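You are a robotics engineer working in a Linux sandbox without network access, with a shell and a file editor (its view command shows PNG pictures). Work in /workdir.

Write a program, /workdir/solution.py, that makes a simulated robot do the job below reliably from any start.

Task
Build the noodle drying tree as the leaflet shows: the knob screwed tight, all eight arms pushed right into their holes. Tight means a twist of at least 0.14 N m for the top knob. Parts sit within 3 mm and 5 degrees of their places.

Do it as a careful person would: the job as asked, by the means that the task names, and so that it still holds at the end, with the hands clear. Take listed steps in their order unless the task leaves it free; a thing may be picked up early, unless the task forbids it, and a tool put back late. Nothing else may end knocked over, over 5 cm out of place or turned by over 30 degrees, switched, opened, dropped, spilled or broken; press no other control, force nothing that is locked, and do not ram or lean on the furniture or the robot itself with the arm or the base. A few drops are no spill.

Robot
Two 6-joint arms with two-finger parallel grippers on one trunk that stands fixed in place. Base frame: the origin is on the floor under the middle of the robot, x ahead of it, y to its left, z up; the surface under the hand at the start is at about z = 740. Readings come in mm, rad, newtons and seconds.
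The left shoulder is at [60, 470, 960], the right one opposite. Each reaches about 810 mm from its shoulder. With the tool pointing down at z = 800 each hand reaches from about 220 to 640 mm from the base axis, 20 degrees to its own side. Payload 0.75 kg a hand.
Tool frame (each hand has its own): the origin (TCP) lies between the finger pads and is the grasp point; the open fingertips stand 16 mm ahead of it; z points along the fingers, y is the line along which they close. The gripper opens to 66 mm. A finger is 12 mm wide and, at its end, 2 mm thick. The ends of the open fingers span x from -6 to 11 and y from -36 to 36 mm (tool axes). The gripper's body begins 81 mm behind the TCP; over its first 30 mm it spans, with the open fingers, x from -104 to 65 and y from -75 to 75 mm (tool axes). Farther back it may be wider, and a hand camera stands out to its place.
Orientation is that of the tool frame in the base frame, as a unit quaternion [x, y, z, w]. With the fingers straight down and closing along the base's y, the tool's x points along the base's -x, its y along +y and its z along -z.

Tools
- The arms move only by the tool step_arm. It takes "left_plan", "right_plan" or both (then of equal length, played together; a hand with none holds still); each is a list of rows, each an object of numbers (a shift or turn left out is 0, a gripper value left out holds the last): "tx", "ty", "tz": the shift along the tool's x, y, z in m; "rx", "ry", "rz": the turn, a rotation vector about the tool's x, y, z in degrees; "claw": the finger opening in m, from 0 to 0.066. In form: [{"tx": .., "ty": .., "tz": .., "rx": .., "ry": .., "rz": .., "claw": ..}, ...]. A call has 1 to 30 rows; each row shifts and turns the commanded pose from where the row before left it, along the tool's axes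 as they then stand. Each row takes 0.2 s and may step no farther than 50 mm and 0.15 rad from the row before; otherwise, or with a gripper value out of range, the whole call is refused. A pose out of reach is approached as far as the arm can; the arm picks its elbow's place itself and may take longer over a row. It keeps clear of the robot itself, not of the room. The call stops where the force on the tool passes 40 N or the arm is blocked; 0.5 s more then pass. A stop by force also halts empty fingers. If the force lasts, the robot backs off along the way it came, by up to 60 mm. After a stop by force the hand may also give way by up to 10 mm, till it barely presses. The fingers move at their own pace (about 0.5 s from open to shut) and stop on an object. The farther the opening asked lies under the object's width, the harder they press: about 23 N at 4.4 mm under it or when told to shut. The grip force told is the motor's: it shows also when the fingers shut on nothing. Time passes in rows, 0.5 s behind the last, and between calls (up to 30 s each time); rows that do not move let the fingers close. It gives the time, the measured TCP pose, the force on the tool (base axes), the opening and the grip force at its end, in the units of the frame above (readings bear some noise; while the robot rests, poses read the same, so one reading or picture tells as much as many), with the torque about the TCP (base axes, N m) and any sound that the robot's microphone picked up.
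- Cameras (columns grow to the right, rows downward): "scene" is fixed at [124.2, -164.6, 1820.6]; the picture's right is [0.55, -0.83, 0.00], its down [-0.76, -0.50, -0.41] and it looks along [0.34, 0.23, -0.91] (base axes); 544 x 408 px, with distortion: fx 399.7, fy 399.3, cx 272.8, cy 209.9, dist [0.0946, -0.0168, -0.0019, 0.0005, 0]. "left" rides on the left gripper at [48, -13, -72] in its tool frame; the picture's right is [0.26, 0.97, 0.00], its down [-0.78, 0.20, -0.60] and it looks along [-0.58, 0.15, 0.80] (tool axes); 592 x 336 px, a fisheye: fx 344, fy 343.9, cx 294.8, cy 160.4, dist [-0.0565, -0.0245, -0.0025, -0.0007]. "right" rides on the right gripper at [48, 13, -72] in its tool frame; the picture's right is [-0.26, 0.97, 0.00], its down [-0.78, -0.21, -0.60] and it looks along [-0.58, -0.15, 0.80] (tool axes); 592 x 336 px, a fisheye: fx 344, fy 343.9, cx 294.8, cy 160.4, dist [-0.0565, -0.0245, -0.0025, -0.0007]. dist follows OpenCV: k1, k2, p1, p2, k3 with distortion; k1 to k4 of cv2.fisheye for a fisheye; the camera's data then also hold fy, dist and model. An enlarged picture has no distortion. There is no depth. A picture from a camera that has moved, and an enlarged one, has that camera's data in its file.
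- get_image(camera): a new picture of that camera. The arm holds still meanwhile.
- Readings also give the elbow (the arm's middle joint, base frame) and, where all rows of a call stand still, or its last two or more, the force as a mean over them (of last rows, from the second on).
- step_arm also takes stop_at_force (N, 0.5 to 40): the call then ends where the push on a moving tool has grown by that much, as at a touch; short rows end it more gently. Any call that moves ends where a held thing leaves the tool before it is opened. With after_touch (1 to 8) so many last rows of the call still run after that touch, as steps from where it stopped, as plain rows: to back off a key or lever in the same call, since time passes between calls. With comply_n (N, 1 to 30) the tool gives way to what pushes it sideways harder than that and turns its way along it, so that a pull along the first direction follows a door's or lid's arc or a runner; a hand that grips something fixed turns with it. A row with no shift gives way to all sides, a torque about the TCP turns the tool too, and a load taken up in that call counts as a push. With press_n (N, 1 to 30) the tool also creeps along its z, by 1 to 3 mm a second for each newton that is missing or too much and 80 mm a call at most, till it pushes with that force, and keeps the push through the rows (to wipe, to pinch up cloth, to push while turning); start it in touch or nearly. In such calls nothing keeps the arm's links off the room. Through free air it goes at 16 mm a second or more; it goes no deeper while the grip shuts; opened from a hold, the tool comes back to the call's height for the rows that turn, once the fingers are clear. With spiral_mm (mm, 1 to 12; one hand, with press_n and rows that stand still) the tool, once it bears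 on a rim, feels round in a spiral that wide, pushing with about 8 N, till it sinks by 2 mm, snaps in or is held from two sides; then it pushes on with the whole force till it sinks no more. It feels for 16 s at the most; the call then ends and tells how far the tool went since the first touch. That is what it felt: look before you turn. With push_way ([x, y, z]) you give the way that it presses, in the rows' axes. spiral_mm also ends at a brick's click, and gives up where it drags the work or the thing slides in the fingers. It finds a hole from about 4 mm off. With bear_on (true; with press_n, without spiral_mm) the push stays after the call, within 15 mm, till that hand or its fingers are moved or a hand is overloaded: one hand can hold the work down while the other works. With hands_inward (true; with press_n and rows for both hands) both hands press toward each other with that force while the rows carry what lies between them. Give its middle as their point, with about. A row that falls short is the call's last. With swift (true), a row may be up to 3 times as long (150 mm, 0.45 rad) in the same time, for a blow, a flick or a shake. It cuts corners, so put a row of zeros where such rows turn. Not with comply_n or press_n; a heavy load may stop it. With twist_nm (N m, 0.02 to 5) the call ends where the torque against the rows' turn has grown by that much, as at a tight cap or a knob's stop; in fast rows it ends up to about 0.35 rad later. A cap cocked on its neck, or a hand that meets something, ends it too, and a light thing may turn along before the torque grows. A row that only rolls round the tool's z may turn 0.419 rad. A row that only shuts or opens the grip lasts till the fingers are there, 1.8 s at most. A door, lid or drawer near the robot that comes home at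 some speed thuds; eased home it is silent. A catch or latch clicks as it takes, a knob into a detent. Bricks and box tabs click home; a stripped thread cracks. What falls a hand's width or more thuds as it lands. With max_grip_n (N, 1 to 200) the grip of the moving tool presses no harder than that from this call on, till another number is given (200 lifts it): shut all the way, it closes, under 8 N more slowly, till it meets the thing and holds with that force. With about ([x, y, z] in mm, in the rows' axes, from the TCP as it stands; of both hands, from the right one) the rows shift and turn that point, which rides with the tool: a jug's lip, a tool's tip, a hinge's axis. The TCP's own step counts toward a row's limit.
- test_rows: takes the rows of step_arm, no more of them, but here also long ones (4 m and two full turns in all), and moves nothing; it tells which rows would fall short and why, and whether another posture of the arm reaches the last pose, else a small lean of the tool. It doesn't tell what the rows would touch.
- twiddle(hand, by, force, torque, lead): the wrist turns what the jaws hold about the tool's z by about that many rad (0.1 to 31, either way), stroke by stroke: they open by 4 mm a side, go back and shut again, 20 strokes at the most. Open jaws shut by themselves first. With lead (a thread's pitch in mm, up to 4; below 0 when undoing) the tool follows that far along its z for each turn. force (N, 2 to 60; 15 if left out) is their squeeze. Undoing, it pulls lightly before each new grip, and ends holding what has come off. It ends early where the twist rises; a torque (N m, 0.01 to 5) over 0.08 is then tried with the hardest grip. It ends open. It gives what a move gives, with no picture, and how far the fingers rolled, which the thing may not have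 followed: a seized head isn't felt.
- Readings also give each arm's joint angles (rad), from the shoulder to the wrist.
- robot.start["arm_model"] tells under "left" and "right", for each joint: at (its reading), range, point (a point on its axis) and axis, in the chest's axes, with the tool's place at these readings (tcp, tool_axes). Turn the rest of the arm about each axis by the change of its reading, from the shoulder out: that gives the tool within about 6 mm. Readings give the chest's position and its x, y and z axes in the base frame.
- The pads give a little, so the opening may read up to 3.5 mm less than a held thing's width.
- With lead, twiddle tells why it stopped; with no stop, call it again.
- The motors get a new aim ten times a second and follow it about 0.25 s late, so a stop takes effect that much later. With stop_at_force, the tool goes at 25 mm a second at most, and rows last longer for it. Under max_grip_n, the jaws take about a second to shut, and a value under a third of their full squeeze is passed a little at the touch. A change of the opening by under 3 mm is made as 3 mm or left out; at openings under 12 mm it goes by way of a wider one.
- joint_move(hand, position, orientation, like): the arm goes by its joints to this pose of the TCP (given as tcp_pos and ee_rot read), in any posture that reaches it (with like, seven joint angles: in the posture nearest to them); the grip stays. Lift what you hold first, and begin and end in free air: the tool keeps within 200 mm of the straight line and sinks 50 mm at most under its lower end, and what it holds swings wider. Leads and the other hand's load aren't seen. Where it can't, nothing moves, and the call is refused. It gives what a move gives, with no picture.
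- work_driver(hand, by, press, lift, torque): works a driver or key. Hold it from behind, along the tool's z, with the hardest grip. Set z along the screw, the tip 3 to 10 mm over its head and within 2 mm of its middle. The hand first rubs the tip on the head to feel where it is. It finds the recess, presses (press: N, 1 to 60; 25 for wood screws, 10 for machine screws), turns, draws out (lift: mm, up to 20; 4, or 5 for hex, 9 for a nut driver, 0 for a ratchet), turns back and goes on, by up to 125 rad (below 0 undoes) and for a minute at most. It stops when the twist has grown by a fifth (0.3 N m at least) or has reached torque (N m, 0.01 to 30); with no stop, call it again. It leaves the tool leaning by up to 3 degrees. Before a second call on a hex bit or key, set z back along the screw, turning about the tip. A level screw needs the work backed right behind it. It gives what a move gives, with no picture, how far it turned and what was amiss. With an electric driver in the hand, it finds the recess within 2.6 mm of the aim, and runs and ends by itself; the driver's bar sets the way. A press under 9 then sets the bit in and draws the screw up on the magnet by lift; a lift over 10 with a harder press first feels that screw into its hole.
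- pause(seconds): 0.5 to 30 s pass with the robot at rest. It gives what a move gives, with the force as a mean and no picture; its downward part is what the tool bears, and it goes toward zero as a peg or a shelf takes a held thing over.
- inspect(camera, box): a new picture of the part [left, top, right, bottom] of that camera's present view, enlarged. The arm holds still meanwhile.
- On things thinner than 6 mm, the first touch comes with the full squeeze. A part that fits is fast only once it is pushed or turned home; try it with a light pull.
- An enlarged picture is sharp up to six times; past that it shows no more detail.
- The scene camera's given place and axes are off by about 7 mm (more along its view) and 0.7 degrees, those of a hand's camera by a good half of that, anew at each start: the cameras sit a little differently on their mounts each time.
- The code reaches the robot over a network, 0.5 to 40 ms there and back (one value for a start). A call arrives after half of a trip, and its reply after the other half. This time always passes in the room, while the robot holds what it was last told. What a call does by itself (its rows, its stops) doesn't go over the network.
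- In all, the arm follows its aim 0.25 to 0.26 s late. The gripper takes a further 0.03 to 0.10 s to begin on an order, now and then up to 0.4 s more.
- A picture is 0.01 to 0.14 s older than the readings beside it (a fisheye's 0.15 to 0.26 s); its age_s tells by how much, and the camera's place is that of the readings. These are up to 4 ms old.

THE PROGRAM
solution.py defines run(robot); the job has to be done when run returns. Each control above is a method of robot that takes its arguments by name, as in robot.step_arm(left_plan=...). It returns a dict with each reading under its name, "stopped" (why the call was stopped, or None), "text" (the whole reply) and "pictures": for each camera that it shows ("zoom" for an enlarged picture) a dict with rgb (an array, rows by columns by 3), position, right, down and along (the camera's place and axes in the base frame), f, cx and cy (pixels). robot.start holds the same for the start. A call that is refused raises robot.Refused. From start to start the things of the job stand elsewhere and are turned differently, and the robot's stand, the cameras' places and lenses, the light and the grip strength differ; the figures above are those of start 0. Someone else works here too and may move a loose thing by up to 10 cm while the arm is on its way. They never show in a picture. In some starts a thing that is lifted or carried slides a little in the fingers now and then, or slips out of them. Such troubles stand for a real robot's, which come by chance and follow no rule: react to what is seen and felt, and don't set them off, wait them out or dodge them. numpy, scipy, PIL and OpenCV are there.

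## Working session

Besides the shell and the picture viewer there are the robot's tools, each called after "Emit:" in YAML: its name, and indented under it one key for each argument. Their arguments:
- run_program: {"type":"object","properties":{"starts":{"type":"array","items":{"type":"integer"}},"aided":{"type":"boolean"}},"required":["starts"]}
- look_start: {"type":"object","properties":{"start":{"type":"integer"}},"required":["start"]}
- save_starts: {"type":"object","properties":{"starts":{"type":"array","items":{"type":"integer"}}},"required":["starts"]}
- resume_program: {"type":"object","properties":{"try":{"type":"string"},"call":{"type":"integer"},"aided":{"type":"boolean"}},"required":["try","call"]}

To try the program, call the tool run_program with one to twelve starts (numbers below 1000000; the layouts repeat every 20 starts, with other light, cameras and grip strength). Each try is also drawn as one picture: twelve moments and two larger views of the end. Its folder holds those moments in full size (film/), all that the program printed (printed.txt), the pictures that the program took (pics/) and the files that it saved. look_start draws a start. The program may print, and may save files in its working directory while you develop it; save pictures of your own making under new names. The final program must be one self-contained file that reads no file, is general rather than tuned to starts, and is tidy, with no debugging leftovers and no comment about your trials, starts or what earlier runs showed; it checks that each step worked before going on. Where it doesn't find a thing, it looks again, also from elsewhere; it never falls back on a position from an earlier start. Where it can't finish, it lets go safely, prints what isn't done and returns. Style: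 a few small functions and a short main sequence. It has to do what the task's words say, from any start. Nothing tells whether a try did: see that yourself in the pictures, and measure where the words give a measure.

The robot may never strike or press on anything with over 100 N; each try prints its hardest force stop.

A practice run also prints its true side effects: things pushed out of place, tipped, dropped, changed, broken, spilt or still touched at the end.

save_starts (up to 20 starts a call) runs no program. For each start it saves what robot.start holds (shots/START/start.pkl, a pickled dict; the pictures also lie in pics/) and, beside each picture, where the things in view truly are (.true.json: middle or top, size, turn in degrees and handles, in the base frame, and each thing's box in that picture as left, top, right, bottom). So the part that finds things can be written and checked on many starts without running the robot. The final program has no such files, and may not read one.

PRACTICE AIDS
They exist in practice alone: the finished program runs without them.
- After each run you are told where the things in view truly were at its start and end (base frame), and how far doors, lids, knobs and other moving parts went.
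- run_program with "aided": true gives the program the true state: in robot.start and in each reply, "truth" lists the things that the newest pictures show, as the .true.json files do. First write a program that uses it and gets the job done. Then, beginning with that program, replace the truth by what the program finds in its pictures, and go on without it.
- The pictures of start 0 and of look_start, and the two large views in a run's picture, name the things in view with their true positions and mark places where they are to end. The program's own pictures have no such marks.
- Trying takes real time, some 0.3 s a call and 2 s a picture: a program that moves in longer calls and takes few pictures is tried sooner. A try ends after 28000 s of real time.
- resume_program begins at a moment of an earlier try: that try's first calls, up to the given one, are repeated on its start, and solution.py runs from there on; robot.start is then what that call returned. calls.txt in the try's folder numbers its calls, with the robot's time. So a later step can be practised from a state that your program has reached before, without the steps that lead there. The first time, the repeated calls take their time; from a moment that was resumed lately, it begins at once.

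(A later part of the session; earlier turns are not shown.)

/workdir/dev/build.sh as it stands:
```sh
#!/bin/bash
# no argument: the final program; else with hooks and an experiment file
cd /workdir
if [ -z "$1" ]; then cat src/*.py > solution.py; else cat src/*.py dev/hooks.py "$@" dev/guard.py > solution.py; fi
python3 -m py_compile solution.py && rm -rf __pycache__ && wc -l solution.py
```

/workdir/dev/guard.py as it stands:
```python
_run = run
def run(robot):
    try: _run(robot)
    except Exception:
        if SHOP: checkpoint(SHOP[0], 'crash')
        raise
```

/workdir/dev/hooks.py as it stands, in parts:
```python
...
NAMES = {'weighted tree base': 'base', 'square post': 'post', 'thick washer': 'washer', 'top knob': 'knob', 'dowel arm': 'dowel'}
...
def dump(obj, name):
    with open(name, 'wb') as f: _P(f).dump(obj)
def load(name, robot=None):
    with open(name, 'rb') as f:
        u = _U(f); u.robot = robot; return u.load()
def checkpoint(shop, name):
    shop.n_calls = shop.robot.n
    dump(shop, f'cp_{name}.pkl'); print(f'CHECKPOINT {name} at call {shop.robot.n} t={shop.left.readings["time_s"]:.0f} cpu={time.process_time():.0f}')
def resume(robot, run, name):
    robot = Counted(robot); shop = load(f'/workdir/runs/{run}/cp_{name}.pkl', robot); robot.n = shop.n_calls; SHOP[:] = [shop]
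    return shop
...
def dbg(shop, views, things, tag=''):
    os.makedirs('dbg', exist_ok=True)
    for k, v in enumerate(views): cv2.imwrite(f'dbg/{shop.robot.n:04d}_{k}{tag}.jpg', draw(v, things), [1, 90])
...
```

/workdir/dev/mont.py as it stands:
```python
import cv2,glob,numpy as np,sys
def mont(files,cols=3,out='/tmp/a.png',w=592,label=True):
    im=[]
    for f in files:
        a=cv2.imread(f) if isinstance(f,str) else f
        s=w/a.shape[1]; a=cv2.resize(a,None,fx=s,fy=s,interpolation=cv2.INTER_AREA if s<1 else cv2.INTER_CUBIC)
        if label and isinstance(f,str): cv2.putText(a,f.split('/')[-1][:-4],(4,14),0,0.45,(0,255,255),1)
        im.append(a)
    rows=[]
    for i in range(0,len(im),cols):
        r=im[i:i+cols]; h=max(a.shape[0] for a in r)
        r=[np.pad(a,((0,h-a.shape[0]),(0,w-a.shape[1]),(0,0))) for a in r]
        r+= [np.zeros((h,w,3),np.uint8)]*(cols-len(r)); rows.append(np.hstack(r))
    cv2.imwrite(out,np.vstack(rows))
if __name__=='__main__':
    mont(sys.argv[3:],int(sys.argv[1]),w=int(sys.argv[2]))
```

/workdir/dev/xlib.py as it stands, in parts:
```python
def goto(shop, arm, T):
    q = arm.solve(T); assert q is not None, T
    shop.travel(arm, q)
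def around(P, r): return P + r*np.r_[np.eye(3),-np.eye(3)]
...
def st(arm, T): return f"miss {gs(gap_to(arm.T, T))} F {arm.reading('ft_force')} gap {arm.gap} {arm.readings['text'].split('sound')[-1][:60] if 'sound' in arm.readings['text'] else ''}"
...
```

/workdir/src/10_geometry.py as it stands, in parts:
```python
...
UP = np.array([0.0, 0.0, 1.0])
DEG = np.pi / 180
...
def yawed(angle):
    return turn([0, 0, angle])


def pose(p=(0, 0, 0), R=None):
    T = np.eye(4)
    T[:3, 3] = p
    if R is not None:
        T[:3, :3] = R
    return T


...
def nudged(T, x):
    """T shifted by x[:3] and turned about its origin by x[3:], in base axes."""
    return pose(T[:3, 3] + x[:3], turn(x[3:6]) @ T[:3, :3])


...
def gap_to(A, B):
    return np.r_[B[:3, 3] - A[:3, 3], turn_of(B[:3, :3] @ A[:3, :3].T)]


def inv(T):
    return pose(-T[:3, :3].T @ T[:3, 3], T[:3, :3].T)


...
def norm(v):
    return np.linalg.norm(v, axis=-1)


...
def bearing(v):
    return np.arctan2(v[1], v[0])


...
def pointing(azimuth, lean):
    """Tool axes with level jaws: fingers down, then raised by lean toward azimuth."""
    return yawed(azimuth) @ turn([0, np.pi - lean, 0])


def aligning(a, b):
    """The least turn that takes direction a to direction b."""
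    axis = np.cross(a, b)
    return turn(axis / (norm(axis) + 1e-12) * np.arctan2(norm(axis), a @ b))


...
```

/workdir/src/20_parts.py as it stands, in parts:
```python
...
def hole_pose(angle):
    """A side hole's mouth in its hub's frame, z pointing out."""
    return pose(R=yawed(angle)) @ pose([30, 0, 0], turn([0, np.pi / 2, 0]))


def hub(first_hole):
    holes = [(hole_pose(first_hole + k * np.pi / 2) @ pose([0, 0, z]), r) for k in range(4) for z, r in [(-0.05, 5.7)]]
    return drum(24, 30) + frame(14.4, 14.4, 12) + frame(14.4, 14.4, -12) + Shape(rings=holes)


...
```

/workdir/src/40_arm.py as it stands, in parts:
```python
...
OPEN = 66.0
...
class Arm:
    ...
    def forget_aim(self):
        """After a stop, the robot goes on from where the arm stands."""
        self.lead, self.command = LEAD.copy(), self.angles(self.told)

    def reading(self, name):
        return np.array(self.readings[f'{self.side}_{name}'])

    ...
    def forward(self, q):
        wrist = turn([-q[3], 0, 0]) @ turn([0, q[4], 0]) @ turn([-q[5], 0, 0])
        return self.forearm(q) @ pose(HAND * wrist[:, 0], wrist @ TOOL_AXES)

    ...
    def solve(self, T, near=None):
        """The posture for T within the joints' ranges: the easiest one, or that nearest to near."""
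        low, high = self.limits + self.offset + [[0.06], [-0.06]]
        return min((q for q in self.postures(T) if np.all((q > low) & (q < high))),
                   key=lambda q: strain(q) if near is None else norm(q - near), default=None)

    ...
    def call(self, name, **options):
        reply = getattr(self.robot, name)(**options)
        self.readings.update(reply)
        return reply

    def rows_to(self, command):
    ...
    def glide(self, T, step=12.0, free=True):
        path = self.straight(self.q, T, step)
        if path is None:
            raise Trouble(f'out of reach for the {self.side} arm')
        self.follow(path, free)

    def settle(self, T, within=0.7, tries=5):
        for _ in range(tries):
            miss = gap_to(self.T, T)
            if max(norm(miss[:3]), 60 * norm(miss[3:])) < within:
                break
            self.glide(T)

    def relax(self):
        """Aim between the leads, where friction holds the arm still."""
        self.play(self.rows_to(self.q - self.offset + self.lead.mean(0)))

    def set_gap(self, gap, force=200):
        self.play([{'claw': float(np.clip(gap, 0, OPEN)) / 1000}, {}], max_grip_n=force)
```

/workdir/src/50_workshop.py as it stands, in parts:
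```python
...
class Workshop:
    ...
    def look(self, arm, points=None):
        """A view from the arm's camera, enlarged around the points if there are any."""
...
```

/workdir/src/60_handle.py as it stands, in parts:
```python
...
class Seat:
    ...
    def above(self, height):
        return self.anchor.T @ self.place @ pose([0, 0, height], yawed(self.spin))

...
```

View /tmp/a.png

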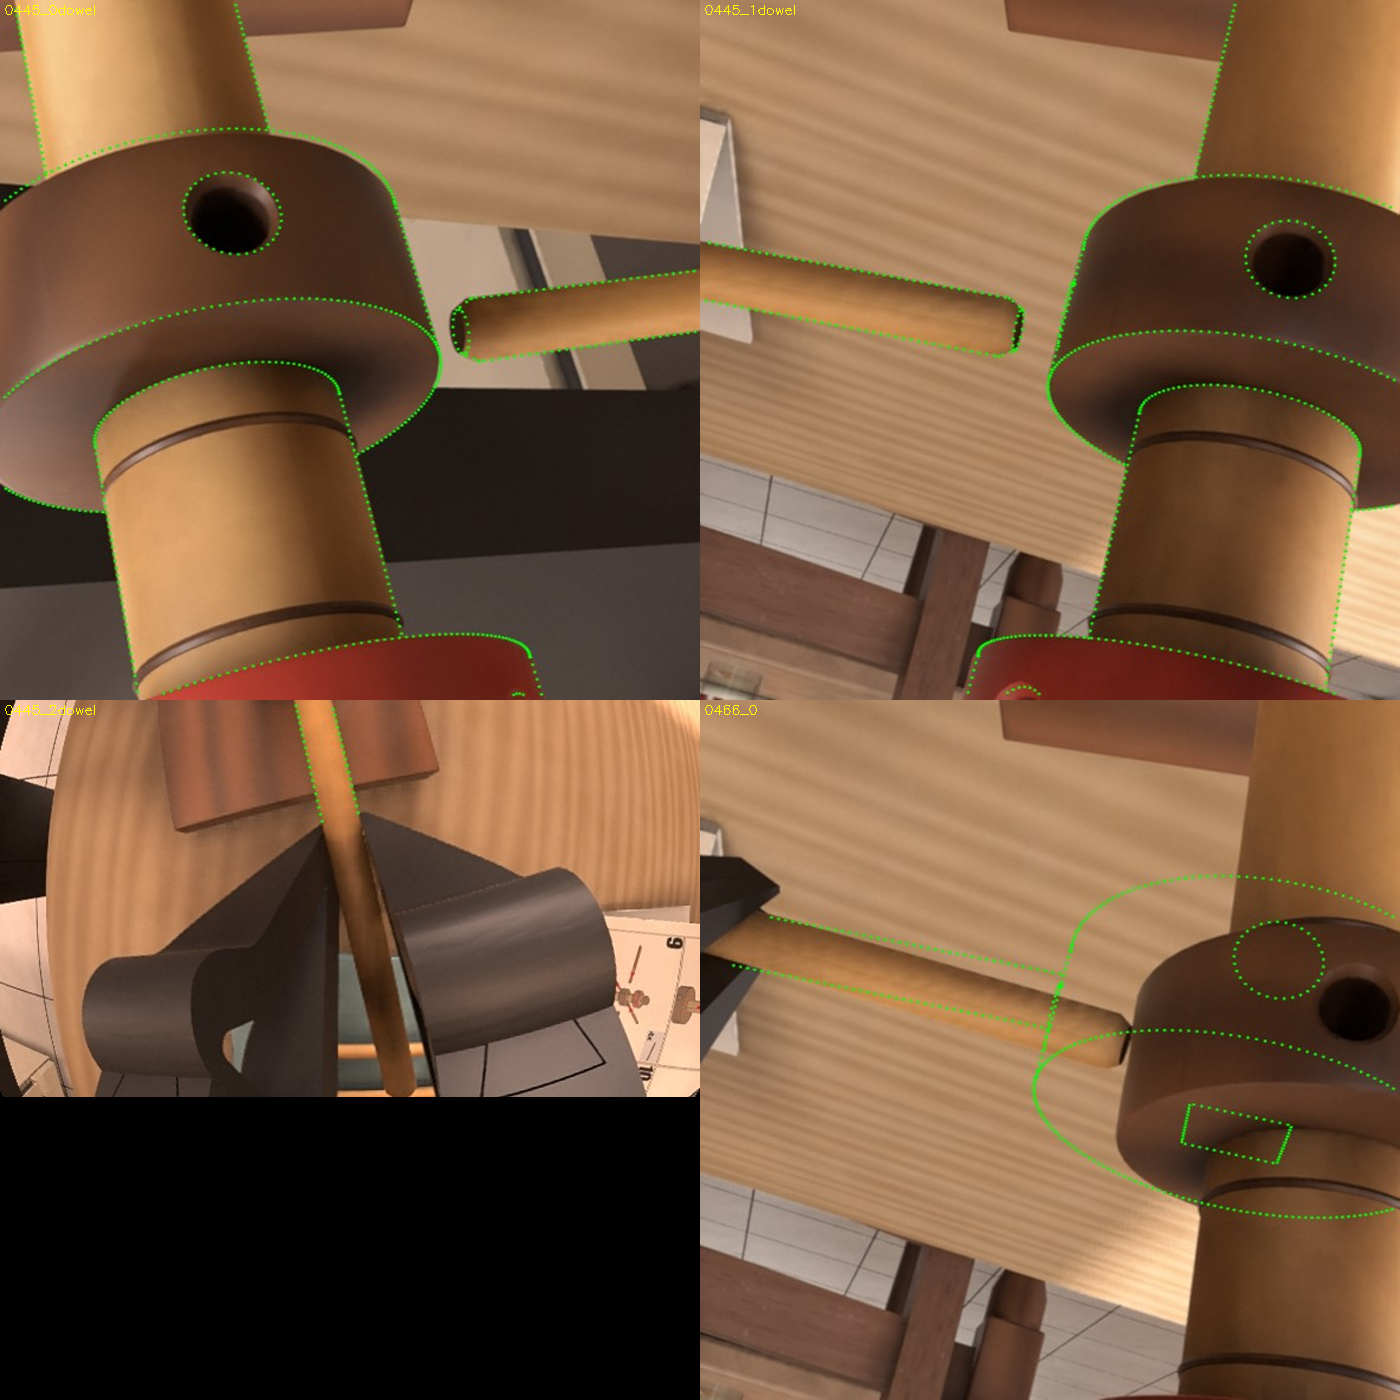

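```bash
cd /workdir; cat > dev/x12.py <<'E'
def dtruth(shop, P):
    T = shop.robot.get_image(camera='scene')['truth']
    for t in T:
        n = NAMES.get(t['name'], t['name'])
        if n in ('base', 'red hub') or (n == 'dowel' and t['centre'][2] > 800): print('      T', n, t['centre'], 'yaw', t['yaw'], 'tilt', t['tilt'], t['foot_top_z'] if n=='dowel' else '', end=';')
    print()
def run(robot):
    shop = resume(robot, '024_start4', 'dowel'); L, R = shop.left, shop.right; seat, d, hub = shop.seat, shop.d, shop['dark hub']
    def tip(h): return (inv(seat.above(h)) @ d.T @ [0,0,-70,1])[:3] + [0,0,70]
    def go(h, step=1.0, free=True):
        R.glide(seat.above(h) @ inv(d.place), step, free); print(h, 'tip off', seat.above(h)[:3,:3] @ tip(h), 'lead', np.degrees(R.command + R.offset - R.q), 'F', R.reading('ft_force'))
    P = seat.above(-50)[:3,3]
    R.glide(seat.above(45) @ inv(d.place), 3)
    for h in (41, 37, 34, 31, 28, 26, 24, 22, 20): go(h)
    dbg(shop, [shop.look(L, around(P, 55))], [d, hub])
    for h in (18, 16, 14, 11, 8, 5, 2, -1, -4):
        go(h, free=False); dtruth(shop, 0)
    dbg(shop, [shop.look(L, around(P, 55))], [d, hub])
E
dev/build.sh dev/xlib.py dev/x7lib.py dev/x12.py
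```

```text
1098 solution.py
```

Emit:
resume_program:
  try: "024_start4"
  call: 445
  aided: true

```text
start 4: the program ran to its end; ended at 737 s after 30 calls; force stops 0; side effects: hw tree arm0 is still touched; picture: runs/025_start4/film.png
truly, at the start (base frame, mm): weighted tree base middle [475.0, 81.0, 756.0], turned -72.0 degrees; square post middle [438.0, 475.0, 765.0], turned -90.0 degrees; long sleeve middle [534.0, 373.0, 798.0], turned 19.0 degrees; dark hub middle [347.0, 398.0, 760.0], turned -56.0 degrees; short sleeve middle [603.0, 213.0, 760.0], turned -155.0 degrees; red hub middle [347.0, 259.0, 760.0], turned -84.0 degrees; thick washer middle [457.0, 528.0, 744.0], turned 23.0 degrees; dowel arm middle [478.0, -88.0, 762.0], turned 1.0 degrees; dowel arm middle [479.0, -123.0, 762.0], turned 1.0 degrees; dowel arm middle [479.0, -158.0, 762.0], turned 1.0 degrees; dowel arm middle [480.0, -193.0, 762.0], turned 1.0 degrees; dowel arm middle [481.0, -228.0, 762.0], turned 1.0 degrees; dowel arm middle [481.0, -263.0, 762.0], turned 1.0 degrees; dowel arm middle [482.0, -298.0, 762.0], turned 1.0 degrees; dowel arm middle [482.0, -333.0, 762.0], turned 1.0 degrees; top knob middle [487.0, 323.0, 762.0], turned -6.0 degrees
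truly, at the end (base frame, mm): weighted tree base middle [396.0, 96.0, 756.0], turned -72.0 degrees; long sleeve middle [396.0, 97.0, 823.0], turned -24.0 degrees; dark hub middle [396.0, 100.0, 885.0], turned -74.0 degrees; short sleeve middle [396.0, 101.0, 917.0], turned 47.0 degrees; red hub middle [396.0, 102.0, 948.0], turned 16.0 degrees; thick washer middle [397.0, 101.0, 965.0], turned -108.0 degrees; dowel arm middle [418.0, 21.0, 885.0], turned 105.0 degrees; dowel arm middle [479.0, -121.0, 762.0], turned 1.0 degrees; dowel arm middle [480.0, -156.0, 762.0], turned 1.0 degrees; dowel arm middle [480.0, -191.0, 762.0], turned 1.0 degrees; dowel arm middle [480.0, -226.0, 762.0], turned 1.0 degrees; dowel arm middle [481.0, -262.0, 762.0], turned 1.0 degrees; dowel arm middle [482.0, -296.0, 762.0], turned 1.0 degrees; dowel arm middle [482.0, -331.0, 762.0], turned 1.0 degrees; top knob middle [396.0, 103.0, 984.0], turned -27.0 degrees; dowel board middle [480.0, -209.0, 751.0], turned -89.0 degrees
94 0.51 0.35] lead [ 0.03  0.33 -0.61  0.43 -0.26 -0.21] F [-12.1 -11.9   1.7]
18 tip off [-0.8   0.46  0.4 ] lead [ 0.17  0.45 -0.72 -0.   -0.09  0.06] F [-7.7 -8.3  2.7]
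      T base [396.0, 96.0, 756.0] yaw -72.0 tilt 0 ;      T red hub [395.0, 95.0, 948.0] yaw 16.0 tilt 0 ;      T dowel [421.0, 1.0, 884.0] yaw 106.0 tilt 15 [879.0, 890.0];
16 tip off [ 0.35 -0.76  0.11] lead [-0.02  0.46 -0.79  0.27 -0.33 -0.27] F [-11.1 -12.    1.6]
      T base [396.0, 96.0, 756.0] yaw -72.0 tilt 0 ;      T red hub [395.0, 95.0, 948.0] yaw 16.0 tilt 0 ;      T dowel [421.0, 2.0, 884.0] yaw 105.0 tilt 14 [878.0, 889.0];
14 tip off [-0.07  1.    0.09] lead [ 0.16  0.27 -0.45  0.08 -0.17 -0.01] F [-10.8 -10.9   0.7]
      T base [396.0, 96.0, 756.0] yaw -72.0 tilt 0 ;      T red hub [395.0, 95.0, 948.0] yaw 16.0 tilt 0 ;      T dowel [420.0, 6.0, 884.0] yaw 105.0 tilt 14 [878.0, 890.0];
11 tip off [0.94 0.46 0.61] lead [-0.06  0.19 -0.32  0.48 -0.54 -0.53] F [-12.2 -13.5   1.3]
      T base [396.0, 96.0, 756.0] yaw -72.0 tilt 0 ;      T red hub [396.0, 95.0, 948.0] yaw 16.0 tilt 0 ;      T dowel [421.0, 8.0, 884.0] yaw 106.0 tilt 14 [878.0, 890.0];
8 tip off [ 0.6   0.43 -0.05] lead [ 0.04  0.2  -0.34  0.24 -0.36 -0.24] F [ -9.2 -10.8   0.7]
      T base [396.0, 96.0, 756.0] yaw -72.0 tilt 0 ;      T red hub [396.0, 95.0, 948.0] yaw 17.0 tilt 0 ;      T dowel [419.0, 11.0, 884.0] yaw 105.0 tilt 14 [878.0, 889.0];
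5 tip off [-0.75  0.42  0.37] lead [ 0.08  0.32 -0.5   0.32 -0.4  -0.5 ] F [-7.2 -9.7  1.9]
      T base [396.0, 96.0, 756.0] yaw -72.0 tilt 0 ;      T red hub [395.0, 95.0, 948.0] yaw 16.0 tilt 0 ;      T dowel [417.0, 13.0, 884.0] yaw 106.0 tilt 14 [878.0, 889.0];
2 tip off [-0.02  0.41  0.06] lead [ 0.08  0.32 -0.61  0.41 -0.14 -0.4 ] F [-10.5 -13.8   0.6]
      T base [396.0, 96.0, 756.0] yaw -72.0 tilt 0 ;      T red hub [395.0, 95.0, 948.0] yaw 16.0 tilt 0 ;      T dowel [417.0, 17.0, 884.0] yaw 105.0 tilt 14 [878.0, 889.0];
-1 tip off [1.44 0.19 1.1 ] lead [-0.01  0.39 -0.59  0.38 -0.16 -0.4 ] F [ -9.8 -13.8   1. ]
      T base [396.0, 96.0, 756.0] yaw -72.0 tilt 0 ;      T red hub [396.0, 99.0, 948.0] yaw 16.0 tilt 1 ;      T dowel [418.0, 19.0, 884.0] yaw 105.0 tilt 15 [879.0, 890.0];
-4 tip off [ 2.58 -0.52  1.47] lead [-0.06  0.53 -0.76  0.18  0.06 -0.23] F [ -9.8 -13.8   1.8]
      T base [396.0, 96.0, 756.0] yaw -72.0 tilt 0 ;      T red hub [396.0, 102.0, 948.0] yaw 16.0 tilt 2 ;      T dowel [418.0, 21.0, 885.0] yaw 105.0 tilt 15 [879.0, 891.0];
```

```bash
cd /workdir; cat runs/025_start4/printed.txt; python3 dev/mont.py 2 600 runs/025_start4/dbg/*
```

```text
41 tip off [-1.28 -1.49 -3.39] lead [ 0.04  0.41 -0.83  0.4   0.15 -0.24] F [-11.5  -9.5  -0.5]
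37 tip off [-0.94  0.45  0.56] lead [ 0.13  0.43 -0.61  0.24 -0.14 -0.  ] F [-11.2 -11.8   0.2]
34 tip off [ 0.4  -0.49  0.79] lead [ 0.04  0.54 -0.73  0.37 -0.14 -0.36] F [-5.6 -6.4  3.3]
31 tip off [-1.07 -0.05 -0.96] lead [ 0.04  0.55 -1.04  0.69  0.07 -0.79] F [-10.1 -12.4   1.1]
28 tip off [ 1.41  0.95 -0.42] lead [-0.03  0.1  -0.29  0.58 -0.44 -0.6 ] F [-12.1 -12.6  -0.5]
26 tip off [-1.14 -0.36 -0.14] lead [ 0.1  -2.02 -0.08  0.09 -0.08  0.14] F [14.5 13.3 -2.5]
24 tip off [ 0.42 -0.34  2.24] lead [ 0.01  0.33 -0.64  0.53 -0.27 -0.48] F [-10.9 -11.6   1.8]
22 tip off [-0.7  -0.57 -0.38] lead [-0.05  0.37 -0.82  0.85 -0.27 -0.91] F [-10.2 -11.7   1.4]
20 tip off [0.94 0.51 0.35] lead [ 0.03  0.33 -0.61  0.43 -0.26 -0.21] F [-12.1 -11.9   1.7]
18 tip off [-0.8   0.46  0.4 ] lead [ 0.17  0.45 -0.72 -0.   -0.09  0.06] F [-7.7 -8.3  2.7]
      T base [396.0, 96.0, 756.0] yaw -72.0 tilt 0 ;      T red hub [395.0, 95.0, 948.0] yaw 16.0 tilt 0 ;      T dowel [421.0, 1.0, 884.0] yaw 106.0 tilt 15 [879.0, 890.0];
16 tip off [ 0.35 -0.76  0.11] lead [-0.02  0.46 -0.79  0.27 -0.33 -0.27] F [-11.1 -12.    1.6]
      T base [396.0, 96.0, 756.0] yaw -72.0 tilt 0 ;      T red hub [395.0, 95.0, 948.0] yaw 16.0 tilt 0 ;      T dowel [421.0, 2.0, 884.0] yaw 105.0 tilt 14 [878.0, 889.0];
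14 tip off [-0.07  1.    0.09] lead [ 0.16  0.27 -0.45  0.08 -0.17 -0.01] F [-10.8 -10.9   0.7]
      T base [396.0, 96.0, 756.0] yaw -72.0 tilt 0 ;      T red hub [395.0, 95.0, 948.0] yaw 16.0 tilt 0 ;      T dowel [420.0, 6.0, 884.0] yaw 105.0 tilt 14 [878.0, 890.0];
11 tip off [0.94 0.46 0.61] lead [-0.06  0.19 -0.32  0.48 -0.54 -0.53] F [-12.2 -13.5   1.3]
      T base [396.0, 96.0, 756.0] yaw -72.0 tilt 0 ;      T red hub [396.0, 95.0, 948.0] yaw 16.0 tilt 0 ;      T dowel [421.0, 8.0, 884.0] yaw 106.0 tilt 14 [878.0, 890.0];
8 tip off [ 0.6   0.43 -0.05] lead [ 0.04  0.2  -0.34  0.24 -0.36 -0.24] F [ -9.2 -10.8   0.7]
      T base [396.0, 96.0, 756.0] yaw -72.0 tilt 0 ;      T red hub [396.0, 95.0, 948.0] yaw 17.0 tilt 0 ;      T dowel [419.0, 11.0, 884.0] yaw 105.0 tilt 14 [878.0, 889.0];
5 tip off [-0.75  0.42  0.37] lead [ 0.08  0.32 -0.5   0.32 -0.4  -0.5 ] F [-7.2 -9.7  1.9]
      T base [396.0, 96.0, 756.0] yaw -72.0 tilt 0 ;      T red hub [395.0, 95.0, 948.0] yaw 16.0 tilt 0 ;      T dowel [417.0, 13.0, 884.0] yaw 106.0 tilt 14 [878.0, 889.0];
2 tip off [-0.02  0.41  0.06] lead [ 0.08  0.32 -0.61  0.41 -0.14 -0.4 ] F [-10.5 -13.8   0.6]
      T base [396.0, 96.0, 756.0] yaw -72.0 tilt 0 ;      T red hub [395.0, 95.0, 948.0] yaw 16.0 tilt 0 ;      T dowel [417.0, 17.0, 884.0] yaw 105.0 tilt 14 [878.0, 889.0];
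-1 tip off [1.44 0.19 1.1 ] lead [-0.01  0.39 -0.59  0.38 -0.16 -0.4 ] F [ -9.8 -13.8   1. ]
      T base [396.0, 96.0, 756.0] yaw -72.0 tilt 0 ;      T red hub [396.0, 99.0, 948.0] yaw 16.0 tilt 1 ;      T dowel [418.0, 19.0, 884.0] yaw 105.0 tilt 15 [879.0, 890.0];
-4 tip off [ 2.58 -0.52  1.47] lead [-0.06  0.53 -0.76  0.18  0.06 -0.23] F [ -9.8 -13.8   1.8]
      T base [396.0, 96.0, 756.0] yaw -72.0 tilt 0 ;      T red hub [396.0, 102.0, 948.0] yaw 16.0 tilt 2 ;      T dowel [418.0, 21.0, 885.0] yaw 105.0 tilt 15 [879.0, 891.0];
```

View /tmp/a.png

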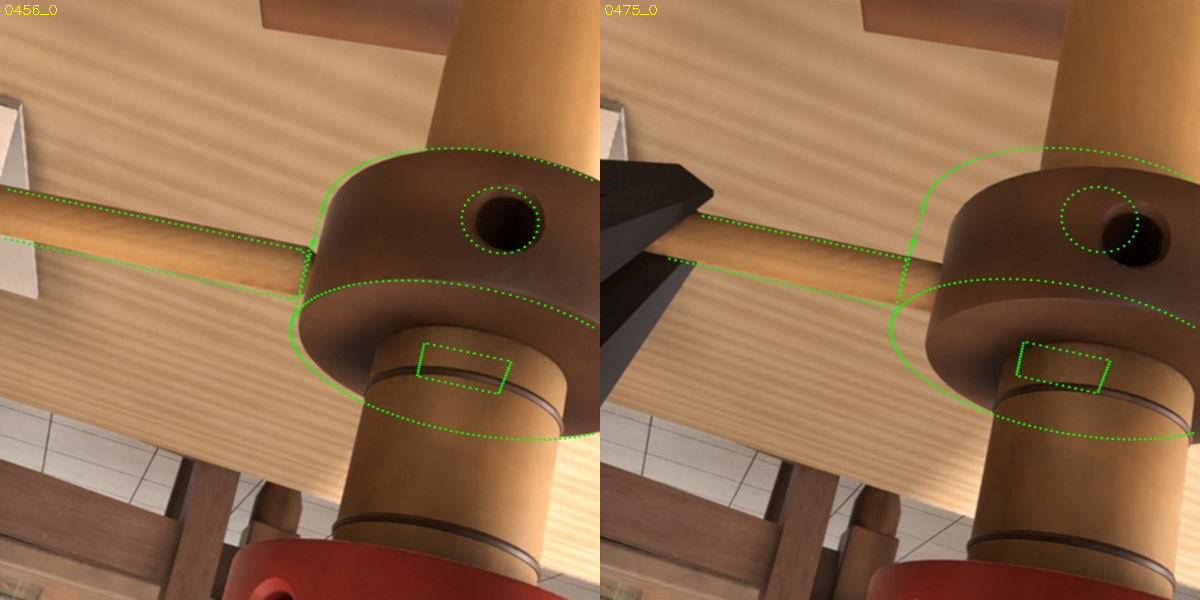

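```bash
cd /workdir
cat > dev/x13.py <<'E'
def dtruth(shop, P=0):
    T = shop.robot.get_image(camera='scene')['truth']; S = {}
    for t in T:
        n = NAMES.get(t['name'], t['name'])
        if n in ('base', 'red hub', 'dark hub') or (n == 'dowel' and t['centre'][2] > 800): print('      T', n, t['centre'], 'yaw', t['yaw'], 'tilt', t['tilt'], end=';'); S[n] = np.array(t['centre'])
    print(' r=%.1f' % norm(S['dowel'] - S['dark hub']) if 'dark hub' in S and 'dowel' in S else '')
def run(robot):
    shop = resume(robot, '024_start4', 'dowel'); L, R = shop.left, shop.right; seat, d, hub = shop.seat, shop.d, shop['dark hub']
    def tip(h): return (inv(seat.above(h)) @ d.T @ [0,0,-70,1])[:3] + [0,0,70]
    def go(h, step=1.0, free=True):
        R.glide(seat.above(h) @ inv(d.place), step, free); print(h, 'tip off', seat.above(h)[:3,:3] @ tip(h), 'F', R.reading('ft_force'), R.readings['text'].split('chest axes')[-1][60:160].replace('\n',' '))
    P = seat.above(-50)[:3,3]
    R.glide(seat.above(45) @ inv(d.place), 3)
    for h in (41, 37, 34, 31, 28, 26, 24, 22, 20): go(h)
    for h in (18, 16, 14, 11, 8, 5, 2, -1): go(h, free=False)
    dtruth(shop)
    for h in (2, 5, 8): go(h, free=False); dtruth(shop)
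    for h in (5, 2, 1): go(h, free=False)
    dtruth(shop); R.relax()
    out = seat.above(0)[:3,2]; az = bearing(out)
    L.set_gap(0)
    def back(x): return pose(hub.at - out*(30 + x), pointing(az, 75*DEG)) @ pose([-4.5,0,-16])
    goto(shop, L, back(45)); L.glide(back(12), 4); L.glide(back(6), 2); L.glide(back(2), 1); dtruth(shop)
    checkpoint(shop, 'backed')
    for x in (0, 4, 8, 12, 16, 20, 24):
        L.glide(back(-x), 2, False); go(1 - x, 2, False); print('   L', st(L, back(-x))); dtruth(shop)
    for x in (16, 8, 0):
        L.glide(back(-x), 2, False); go(1 - x, 2, False)
    dtruth(shop); L.glide(back(20), 4, False)
    for h in (2, 5, 8, 11): go(h, free=False); dtruth(shop)
E
dev/build.sh dev/xlib.py dev/x7lib.py dev/x13.py
```

```text
1110 solution.py
```

Emit:
resume_program:
  try: "024_start4"
  call: 445
  aided: true

```text
start 4: the program crashed; ended at 789 s after 54 calls; force stops 1, the hardest at 40 N; side effects: hw tree hub0 is still touched; hw tree arm0 is still touched; picture: runs/026_start4/film.png
truly, at the start (base frame, mm): weighted tree base middle [475.0, 81.0, 756.0], turned -72.0 degrees; square post middle [438.0, 475.0, 765.0], turned -90.0 degrees; long sleeve middle [534.0, 373.0, 798.0], turned 19.0 degrees; dark hub middle [347.0, 398.0, 760.0], turned -56.0 degrees; short sleeve middle [603.0, 213.0, 760.0], turned -155.0 degrees; red hub middle [347.0, 259.0, 760.0], turned -84.0 degrees; thick washer middle [457.0, 528.0, 744.0], turned 23.0 degrees; dowel arm middle [478.0, -88.0, 762.0], turned 1.0 degrees; dowel arm middle [479.0, -123.0, 762.0], turned 1.0 degrees; dowel arm middle [479.0, -158.0, 762.0], turned 1.0 degrees; dowel arm middle [480.0, -193.0, 762.0], turned 1.0 degrees; dowel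 arm middle [481.0, -228.0, 762.0], turned 1.0 degrees; dowel arm middle [481.0, -263.0, 762.0], turned 1.0 degrees; dowel arm middle [482.0, -298.0, 762.0], turned 1.0 degrees; dowel arm middle [482.0, -333.0, 762.0], turned 1.0 degrees; top knob middle [487.0, 323.0, 762.0], turned -6.0 degrees
truly, at the end (base frame, mm): weighted tree base middle [396.0, 95.0, 756.0], turned -72.0 degrees; long sleeve middle [400.0, 92.0, 823.0], turned -27.0 degrees; dark hub middle [405.0, 88.0, 885.0], turned -72.0 degrees; short sleeve middle [407.0, 86.0, 917.0], turned 48.0 degrees; red hub middle [409.0, 84.0, 949.0], turned 18.0 degrees; thick washer middle [411.0, 83.0, 965.0], turned -106.0 degrees; dowel arm middle [431.0, 11.0, 875.0], turned 109.0 degrees; dowel arm middle [479.0, -121.0, 762.0], turned 1.0 degrees; dowel arm middle [480.0, -156.0, 762.0], turned 1.0 degrees; dowel arm middle [480.0, -191.0, 762.0], turned 1.0 degrees; dowel arm middle [480.0, -226.0, 762.0], turned 1.0 degrees; dowel arm middle [481.0, -262.0, 762.0], turned 1.0 degrees; dowel arm middle [482.0, -296.0, 762.0], turned 1.0 degrees; dowel arm middle [482.0, -331.0, 762.0], turned 1.0 degrees; top knob middle [412.0, 82.0, 984.0], turned -27.0 degrees; dowel board middle [480.0, -209.0, 751.0], turned -89.0 degrees
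. ] gap 0.0 
      T base [396.0, 96.0, 756.0] yaw -72.0 tilt 0;      T dark hub [399.0, 93.0, 885.0] yaw -71.0 tilt 2;      T red hub [401.0, 91.0, 949.0] yaw 18.0 tilt 2;      T dowel [423.0, 15.0, 882.0] yaw 107.0 tilt 15; r=81.7
-7 tip off [ 13.2  -10.93  -4.27] F [ -2.5 -16.3   3.1] , 1.0]]
   L miss [-3.1  -4.02 -0.24] [-0.19  0.62 -0.2 ] F [-9.2 15.9  8. ] gap 0.0 
      T base [396.0, 96.0, 756.0] yaw -72.0 tilt 0;      T dark hub [402.0, 91.0, 885.0] yaw -72.0 tilt 3;      T red hub [404.0, 88.0, 949.0] yaw 17.0 tilt 3;      T dowel [427.0, 13.0, 880.0] yaw 108.0 tilt 15; r=82.1
-11 tip off [ 18.51 -15.71  -6.8 ] F [ -8.6 -26.8   2. ] , 1.0]]
   L miss [-3.95 -5.78 -0.55] [ 0.26  0.33 -0.65] F [-10.6  19.2   8.4] gap 0.0 
      T base [396.0, 95.0, 756.0] yaw -72.0 tilt 0;      T dark hub [404.0, 89.0, 885.0] yaw -71.0 tilt 5;      T red hub [408.0, 86.0, 949.0] yaw 18.0 tilt 5;      T dowel [430.0, 12.0, 878.0] yaw 109.0 tilt 16; r=81.6
-15 tip off [ 22.25 -19.68  -9.85] F [ -8.2 -29.3   1. ] , 1.0]]
   L miss [-6.29 -7.82 -0.93] [ 0.31  0.32 -0.94] F [-14.3  27.1  10.8] gap 0.0 
      T base [396.0, 95.0, 756.0] yaw -72.0 tilt 0;      T dark hub [407.0, 87.0, 885.0] yaw -72.0 tilt 6;      T red hub [412.0, 84.0, 948.0] yaw 18.0 tilt 6;      T dowel [433.0, 11.0, 876.0] yaw 109.0 tilt 17; r=80.8
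CHECKPOINT crash at call 499 t=789 cpu=1
Traceback (most recent call last):
  File "solution.py", line 1107, in run
    try: _run(robot)
         ~~~~^^^^^^^
  File "solution.py", line 1100, in run
    L.glide(back(-x), 2, False); go(1 - x, 2, False); print('   L', st(L, back(-x))); dtruth(shop)
    ~~~~~~~^^^^^^^^^^^^^^^^^^^^
  File "solution.py", line 638, in glide
    self.follow(path, free)
    ~~~~~~~~~~~^^^^^^^^^^^^
  File "solution.py", line 625, in follow
    self.play(rows + [{}])
    ~~~~~~~~~^^^^^^^^^^^^^
  File "solution.py", line 1029, in _logged
    _play(self, rows, **o)
    ~~~~~^^^^^^^^^^^^^^^^^
  File "solution.py", line 600, in play
    raise Trouble(f"the {self.side} arm fell short: {reply['stopped'] or 'out of reach'}")
<run_path>.Trouble: the left arm fell short: stopped in row 9 (left hand): the force on the tool passed its limit at 40 N (the readings are from after the stop); the commanded pose is now the measured one
```

```bash
cd /workdir; tail -n +16 runs/026_start4/printed.txt | sed 's/      T//g; s/\.0//g'
```

```text
2 tip off [-0.32  0.42 -0.35] F [-11.7 -13.3  -0.5] 
-1 tip off [0.79 0.49 05] F [-12.  -13.6   1.6] 
 base [396, 96, 756] yaw -72 tilt 0; dark hub [396, 98, 884] yaw -74 tilt 1; red hub [396, 99, 948] yaw 16 tilt 1; dowel [417, 19, 883] yaw 105 tilt 14; r=81.7
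2 tip off [ 12  0.37 -0.58] F [12.4 14.6 -5.2] 
 base [396, 96, 756] yaw -72 tilt 0; dark hub [396, 95, 884] yaw -73 tilt 0; red hub [396, 95, 948] yaw 17 tilt 0; dowel [418, 16, 883] yaw 106 tilt 14; r=82
5 tip off [ 16 -01 -0.48] F [13.7 14.5 -3.4] 
 base [396, 96, 756] yaw -72 tilt 0; dark hub [396, 94, 884] yaw -73 tilt 0; red hub [396, 93, 948] yaw 17 tilt 0; dowel [419, 13, 883] yaw 106 tilt 14; r=84.2
8 tip off [ 0.62 -1.35 -0.41] F [11.6 12.6 -5.3] 
 base [396, 96, 756] yaw -72 tilt 0; dark hub [396, 94, 884] yaw -73 tilt 0; red hub [395, 93, 948] yaw 17 tilt 0; dowel [420, 9, 883] yaw 106 tilt 14; r=88.3
5 tip off [ 0.13  0.45 -0.5 ] F [ -8.1 -10.3   2. ] 
2 tip off [-0.11  0.15 -0.52] F [-10.5 -12.6   0.6] 
1 tip off [ 0.79  0.55 -0.22] F [-11.5 -14.2  -0.4] 
 base [396, 96, 756] yaw -72 tilt 0; dark hub [396, 96, 884] yaw -75 tilt 1; red hub [396, 96, 948] yaw 16 tilt 1; dowel [418, 17, 883] yaw 105 tilt 15; r=82
   swing left dq [-0.17 -02  0.13 -09 -0.31 -0.11] dt 1.1 miss [-0.24 -1.49  0.16 -2.13 -0.47  2.32]
 base [396, 96, 756] yaw -72 tilt 0; dark hub [396, 96, 884] yaw -74 tilt 0; red hub [396, 95, 948] yaw 16 tilt 0; dowel [418, 17, 884] yaw 106 tilt 15; r=82
CHECKPOINT backed at call 483 t=765 cpu=1
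1 tip off [ 2.19 -0.47  0.96] F [ -6.5 -10.8   2.2] 
   L miss [-0.23 -13  1.72] [-04 -05  0.11] F [-6.9  7.1  4.4] gap 0 
 base [396, 96, 756] yaw -72 tilt 0; dark hub [397, 95, 884] yaw -73 tilt 0; red hub [397, 94, 948] yaw 17 tilt 0; dowel [419, 17, 884] yaw 106 tilt 15; r=81
-3 tip off [ 8.4  -5.82 -2.21] F [-11.2 -19.5  -0.6] 
   L miss [-1.34 -28  0.15] [-0.15 -08  0.23] F [-5.7  8.8  0. ] gap 0 
 base [396, 96, 756] yaw -72 tilt 0; dark hub [399, 93, 885] yaw -71 tilt 2; red hub [401, 91, 949] yaw 18 tilt 2; dowel [423, 15, 882] yaw 107 tilt 15; r=81.7
-7 tip off [ 13.2  -10.93  -4.27] F [ -2.5 -16.3   3.1] , 1]]
   L miss [-3.1  -42 -0.24] [-0.19  0.62 -0.2 ] F [-9.2 15.9  8. ] gap 0 
 base [396, 96, 756] yaw -72 tilt 0; dark hub [402, 91, 885] yaw -72 tilt 3; red hub [404, 88, 949] yaw 17 tilt 3; dowel [427, 13, 880] yaw 108 tilt 15; r=82.1
-11 tip off [ 18.51 -15.71  -6.8 ] F [ -8.6 -26.8   2. ] , 1]]
   L miss [-3.95 -5.78 -0.55] [ 0.26  0.33 -0.65] F [-10.6  19.2   8.4] gap 0 
 base [396, 95, 756] yaw -72 tilt 0; dark hub [404, 89, 885] yaw -71 tilt 5; red hub [408, 86, 949] yaw 18 tilt 5; dowel [430, 12, 878] yaw 109 tilt 16; r=81.6
-15 tip off [ 22.25 -19.68  -9.85] F [ -8.2 -29.3   1. ] , 1]]
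   L miss [-6.29 -7.82 -0.93] [ 0.31  0.32 -0.94] F [-14.3  27.1  10.8] gap 0 
 base [396, 95, 756] yaw -72 tilt 0; dark hub [407, 87, 885] yaw -72 tilt 6; red hub [412, 84, 948] yaw 18 tilt 6; dowel [433, 11, 876] yaw 109 tilt 17; r=80.8
CHECKPOINT crash at call 499 t=789 cpu=1
Traceback (most recent call last):
  File "solution.py", line 1107, in run
    try: _run(robot)
         ~~~~^^^^^^^
  File "solution.py", line 1100, in run
    L.glide(back(-x), 2, False); go(1 - x, 2, False); print('   L', st(L, back(-x))); dtruth(shop)
    ~~~~~~~^^^^^^^^^^^^^^^^^^^^
  File "solution.py", line 638, in glide
    self.follow(path, free)
    ~~~~~~~~~~~^^^^^^^^^^^^
  File "solution.py", line 625, in follow
    self.play(rows + [{}])
    ~~~~~~~~~^^^^^^^^^^^^^
  File "solution.py", line 1029, in _logged
    _play(self, rows, **o)
    ~~~~~^^^^^^^^^^^^^^^^^
  File "solution.py", line 600, in play
    raise Trouble(f"the {self.side} arm fell short: {reply['stopped'] or 'out of reach'}")
<run_path>.Trouble: the left arm fell short: stopped in row 9 (left hand): the force on the tool passed its limit at 40 N (the readings are from after the stop); the commanded pose is now the measured one
```

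```bash
cd /workdir; python3 - <<'E'
import json,glob
d=json.load(open(glob.glob('shots/4/pics/*scene.true.json')[0])); print(d.keys()); print({k for t in d['things'] for k in t}); print([t for t in d['things'] if 'dowel' in t['name']][0])
E
cat > dev/x14.py <<'E'
def dtruth(shop, P=0):
    T = shop.robot.get_image(camera='scene')['truth']; S = {}
    for t in T:
        n = NAMES.get(t['name'], t['name'])
        if n in ('red hub', 'dark hub') or (n == 'dowel' and t['centre'][2] > 800): print('   ', n, t['centre'], 'yaw', t['yaw'], 'tilt', t['tilt'], end=';'); S[n] = np.array(t['centre'])
    print(' r=%.1f' % norm(S['dowel'] - S['dark hub']) if 'dark hub' in S and 'dowel' in S else '')
def run(robot):
    shop = resume(robot, '026_start4', 'backed'); L, R = shop.left, shop.right; seat, d, hub = shop.seat, shop.d, shop['dark hub']
    out = seat.above(0)[:3,2]
    home = {L: pose(out*1.5) @ L.T, R: R.T}; way = {L: out, R: -out}; c = {a: gap_to(a.T, a.forward(a.command + a.offset)) for a in home}
    def both():
        rows = {a: a.rows_to(a.solve(nudged(home[a], c[a]), a.q) - a.offset) for a in home}; n = max(map(len, rows.values())) + 1
        r = L.call('step_arm', **{a.side + '_plan': rows[a] + [{}]*(n - len(rows[a])) for a in home})
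        return r['stopped']
    for k in range(26):
        shift = ((L.T[:3,3] - home[L][:3,3]) + (R.T[:3,3] - home[R][:3,3])) @ out / 2
        for a in home:
            e = gap_to(a.T, home[a]); e[:3] -= way[a] * (e[:3] @ way[a])
            c[a] = c[a] + 0.8 * e + np.r_[way[a] * (2.2 if a is R else 1.0) - out*shift*0.8, 0,0,0]
        s = both()
        print(k, 'L', gap_to(home[L], L.T)[:3], L.reading('ft_force'), 'R', gap_to(home[R], R.T)[:3], R.reading('ft_force'), 'c', c[L][:3].round(), c[R][:3].round(), s or '')
        if k % 2 or s: dtruth(shop)
        if s: L.forget_aim(); R.forget_aim(); break
    for f in (.7,.4,.1,0):
        for a in home: c[a] = c[a]*f + (1-f) * gap_to(home[a], a.forward(a.solve(home[a], a.q) + a.lead.mean(0)))
        both()
    dtruth(shop); L.glide(pose(-out*40) @ L.T, 4, False)
    for h in (2, 5, 8, 11): R.glide(seat.above(h) @ inv(d.place), 1, False); dtruth(shop)
    L.set_gap(OPEN); red = shop['red hub']
    H = max((red.T @ hole_pose(np.pi/4 + k*np.pi/2) for k in range(4)), key=lambda H: H[1,2] - H[0,2])
    vs = []
    for da in (0, 9, -9):
        az = bearing(-H[:3,2]) + da*DEG; along = yawed(az) @ [1,0,0]; Rm = pointing(az, np.pi/2) @ aligning(L.camera[:3,2], UP)
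        T = pose(H[:3,3] - 135*along - Rm @ L.camera[:3,3], Rm)
        goto(shop, L, T); L.settle(T); vs.append(shop.look(L, around(H[:3,3], 10)))
    dump((shop, vs, H), 'hole.pkl'); dbg(shop, vs, [])
E
dev/build.sh dev/xlib.py dev/x7lib.py dev/x14.py
```

```text
dict_keys(['time_s', 'things'])
{'size', 'centre', 'yaw', 'box', 'name', 'foot_top_z', 'tilt'}
{'name': 'dowel arm', 'centre': [478.0, -88.0, 762.0], 'size': [140.0, 9.0, 9.0], 'yaw': 1.0, 'tilt': 0, 'foot_top_z': [758.0, 767.0], 'box': [319, 160, 325, 182]}
1116 solution.py
```

Emit:
resume_program:
  try: "026_start4"
  call: 483
  aided: true

```text
start 4: the program ran to its end; ended at 837 s after 75 calls; force stops 1, the hardest at 40 N; side effects: hw tree arm0 is still touched; picture: runs/027_start4/film.png
truly, at the start (base frame, mm): weighted tree base middle [475.0, 81.0, 756.0], turned -72.0 degrees; square post middle [438.0, 475.0, 765.0], turned -90.0 degrees; long sleeve middle [534.0, 373.0, 798.0], turned 19.0 degrees; dark hub middle [347.0, 398.0, 760.0], turned -56.0 degrees; short sleeve middle [603.0, 213.0, 760.0], turned -155.0 degrees; red hub middle [347.0, 259.0, 760.0], turned -84.0 degrees; thick washer middle [457.0, 528.0, 744.0], turned 23.0 degrees; dowel arm middle [478.0, -88.0, 762.0], turned 1.0 degrees; dowel arm middle [479.0, -123.0, 762.0], turned 1.0 degrees; dowel arm middle [479.0, -158.0, 762.0], turned 1.0 degrees; dowel arm middle [480.0, -193.0, 762.0], turned 1.0 degrees; dowel arm middle [481.0, -228.0, 762.0], turned 1.0 degrees; dowel arm middle [481.0, -263.0, 762.0], turned 1.0 degrees; dowel arm middle [482.0, -298.0, 762.0], turned 1.0 degrees; dowel arm middle [482.0, -333.0, 762.0], turned 1.0 degrees; top knob middle [487.0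, 323.0, 762.0], turned -6.0 degrees
truly, at the end (base frame, mm): weighted tree base middle [396.0, 95.0, 756.0], turned -73.0 degrees; long sleeve middle [396.0, 94.0, 822.0], turned -28.0 degrees; dark hub middle [396.0, 93.0, 884.0], turned -73.0 degrees; short sleeve middle [396.0, 93.0, 916.0], turned 50.0 degrees; red hub middle [397.0, 93.0, 948.0], turned 18.0 degrees; thick washer middle [396.0, 92.0, 965.0], turned -106.0 degrees; dowel arm middle [432.0, -29.0, 886.0], turned 107.0 degrees; dowel arm middle [479.0, -121.0, 762.0], turned 1.0 degrees; dowel arm middle [480.0, -156.0, 762.0], turned 1.0 degrees; dowel arm middle [480.0, -191.0, 762.0], turned 1.0 degrees; dowel arm middle [480.0, -226.0, 762.0], turned 1.0 degrees; dowel arm middle [481.0, -262.0, 762.0], turned 1.0 degrees; dowel arm middle [482.0, -296.0, 762.0], turned 1.0 degrees; dowel arm middle [482.0, -331.0, 762.0], turned 1.0 degrees; top knob middle [396.0, 92.0, 984.0], turned -27.0 degrees; dowel board middle [480.0, -209.0, 751.0], turned -89.0 degrees
08 -0.06] [  1.2 -20.6   2.2] c [ -1. -25.  11.] [-26.  35.   7.] 
19 L [ 3.39 -9.94 -0.42] [-16.4  30.    4.9] R [-2.34 11.46 -0.55] [  2.  -21.6   1.9] c [ -1. -26.  12.] [-26.  36.   7.] 
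    dark hub [399.0, 87.0, 885.0] yaw -74.0 tilt 3;    red hub [400.0, 83.0, 949.0] yaw 18.0 tilt 3;    dowel [421.0, 9.0, 882.0] yaw 106.0 tilt 16; r=81.1
20 L [  4.3  -11.04   0.18] [-15.9  31.9   7. ] R [-3.07 13.94 -0.42] [ -7.2 -32.3  -2.3] c [ -1. -28.  13.] [-28.  38.   8.] 
21 L [  5.1  -13.24   1.28] [-18.   32.2   8. ] R [-3.14 14.72 -0.2 ] [ -5.6 -31.5  -1.3] c [ -1. -30.  12.] [-28.  39.   8.] 
    dark hub [400.0, 84.0, 886.0] yaw -74.0 tilt 4;    red hub [402.0, 78.0, 950.0] yaw 17.0 tilt 4;    dowel [423.0, 6.0, 881.0] yaw 106.0 tilt 16; r=81.5
22 L [  4.79 -14.52   1.68] [-17.   33.    9.4] R [-3.75 16.58  0.41] [ -7.  -31.1  -1.5] c [ -2. -32.  11.] [-30.  40.   8.] 
23 L [  5.19 -15.52   2.27] [-17.1  34.8  10.3] R [-4.35 18.91  0.64] [  9.  -14.3   2.4] c [ -2. -34.  10.] [-31.  42.   8.] 
    dark hub [401.0, 82.0, 887.0] yaw -74.0 tilt 4;    red hub [402.0, 75.0, 950.0] yaw 18.0 tilt 5;    dowel [423.0, 4.0, 881.0] yaw 106.0 tilt 16; r=81.3
24 L [  7.48 -14.54   2.57] [1.7 3.  1.7] R [-4.67 18.97  0.43] [-4.9 -4.9 -2.3] c [ -2. -36.   8.] [-31.  42.   7.] stopped in row 2 (left hand): the force on the tool passed its limit at 40 N (the readings are from after the stop); the commanded pose is now the measured one
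    dark hub [401.0, 81.0, 888.0] yaw -73.0 tilt 6;    red hub [403.0, 74.0, 951.0] yaw 18.0 tilt 6;    dowel [424.0, 1.0, 879.0] yaw 106.0 tilt 16; r=83.7
    dark hub [395.0, 91.0, 884.0] yaw -72.0 tilt 1;    red hub [394.0, 90.0, 948.0] yaw 18.0 tilt 2;    dowel [428.0, -17.0, 874.0] yaw 107.0 tilt 17; r=113.4
    dark hub [396.0, 93.0, 884.0] yaw -73.0 tilt 0;    red hub [397.0, 93.0, 948.0] yaw 18.0 tilt 0;    dowel [429.0, -19.0, 879.0] yaw 107.0 tilt 17; r=116.9
    dark hub [396.0, 93.0, 884.0] yaw -73.0 tilt 0;    red hub [397.0, 93.0, 948.0] yaw 18.0 tilt 0;    dowel [429.0, -22.0, 878.0] yaw 107.0 tilt 17; r=119.8
    dark hub [396.0, 93.0, 884.0] yaw -73.0 tilt 0;    red hub [397.0, 93.0, 948.0] yaw 18.0 tilt 0;    dowel [431.0, -25.0, 878.0] yaw 107.0 tilt 17; r=123.2
    dark hub [396.0, 93.0, 884.0] yaw -73.0 tilt 0;    red hub [397.0, 93.0, 948.0] yaw 18.0 tilt 0;    dowel [430.0, -28.0, 879.0] yaw 107.0 tilt 17; r=125.8
   swing left dq [-0.1   0.13 -0.03 -0.17  0.04  0.04] dt 1.0 miss [-0.05  0.21 -1.03 -0.08  0.21 -0.34]
```

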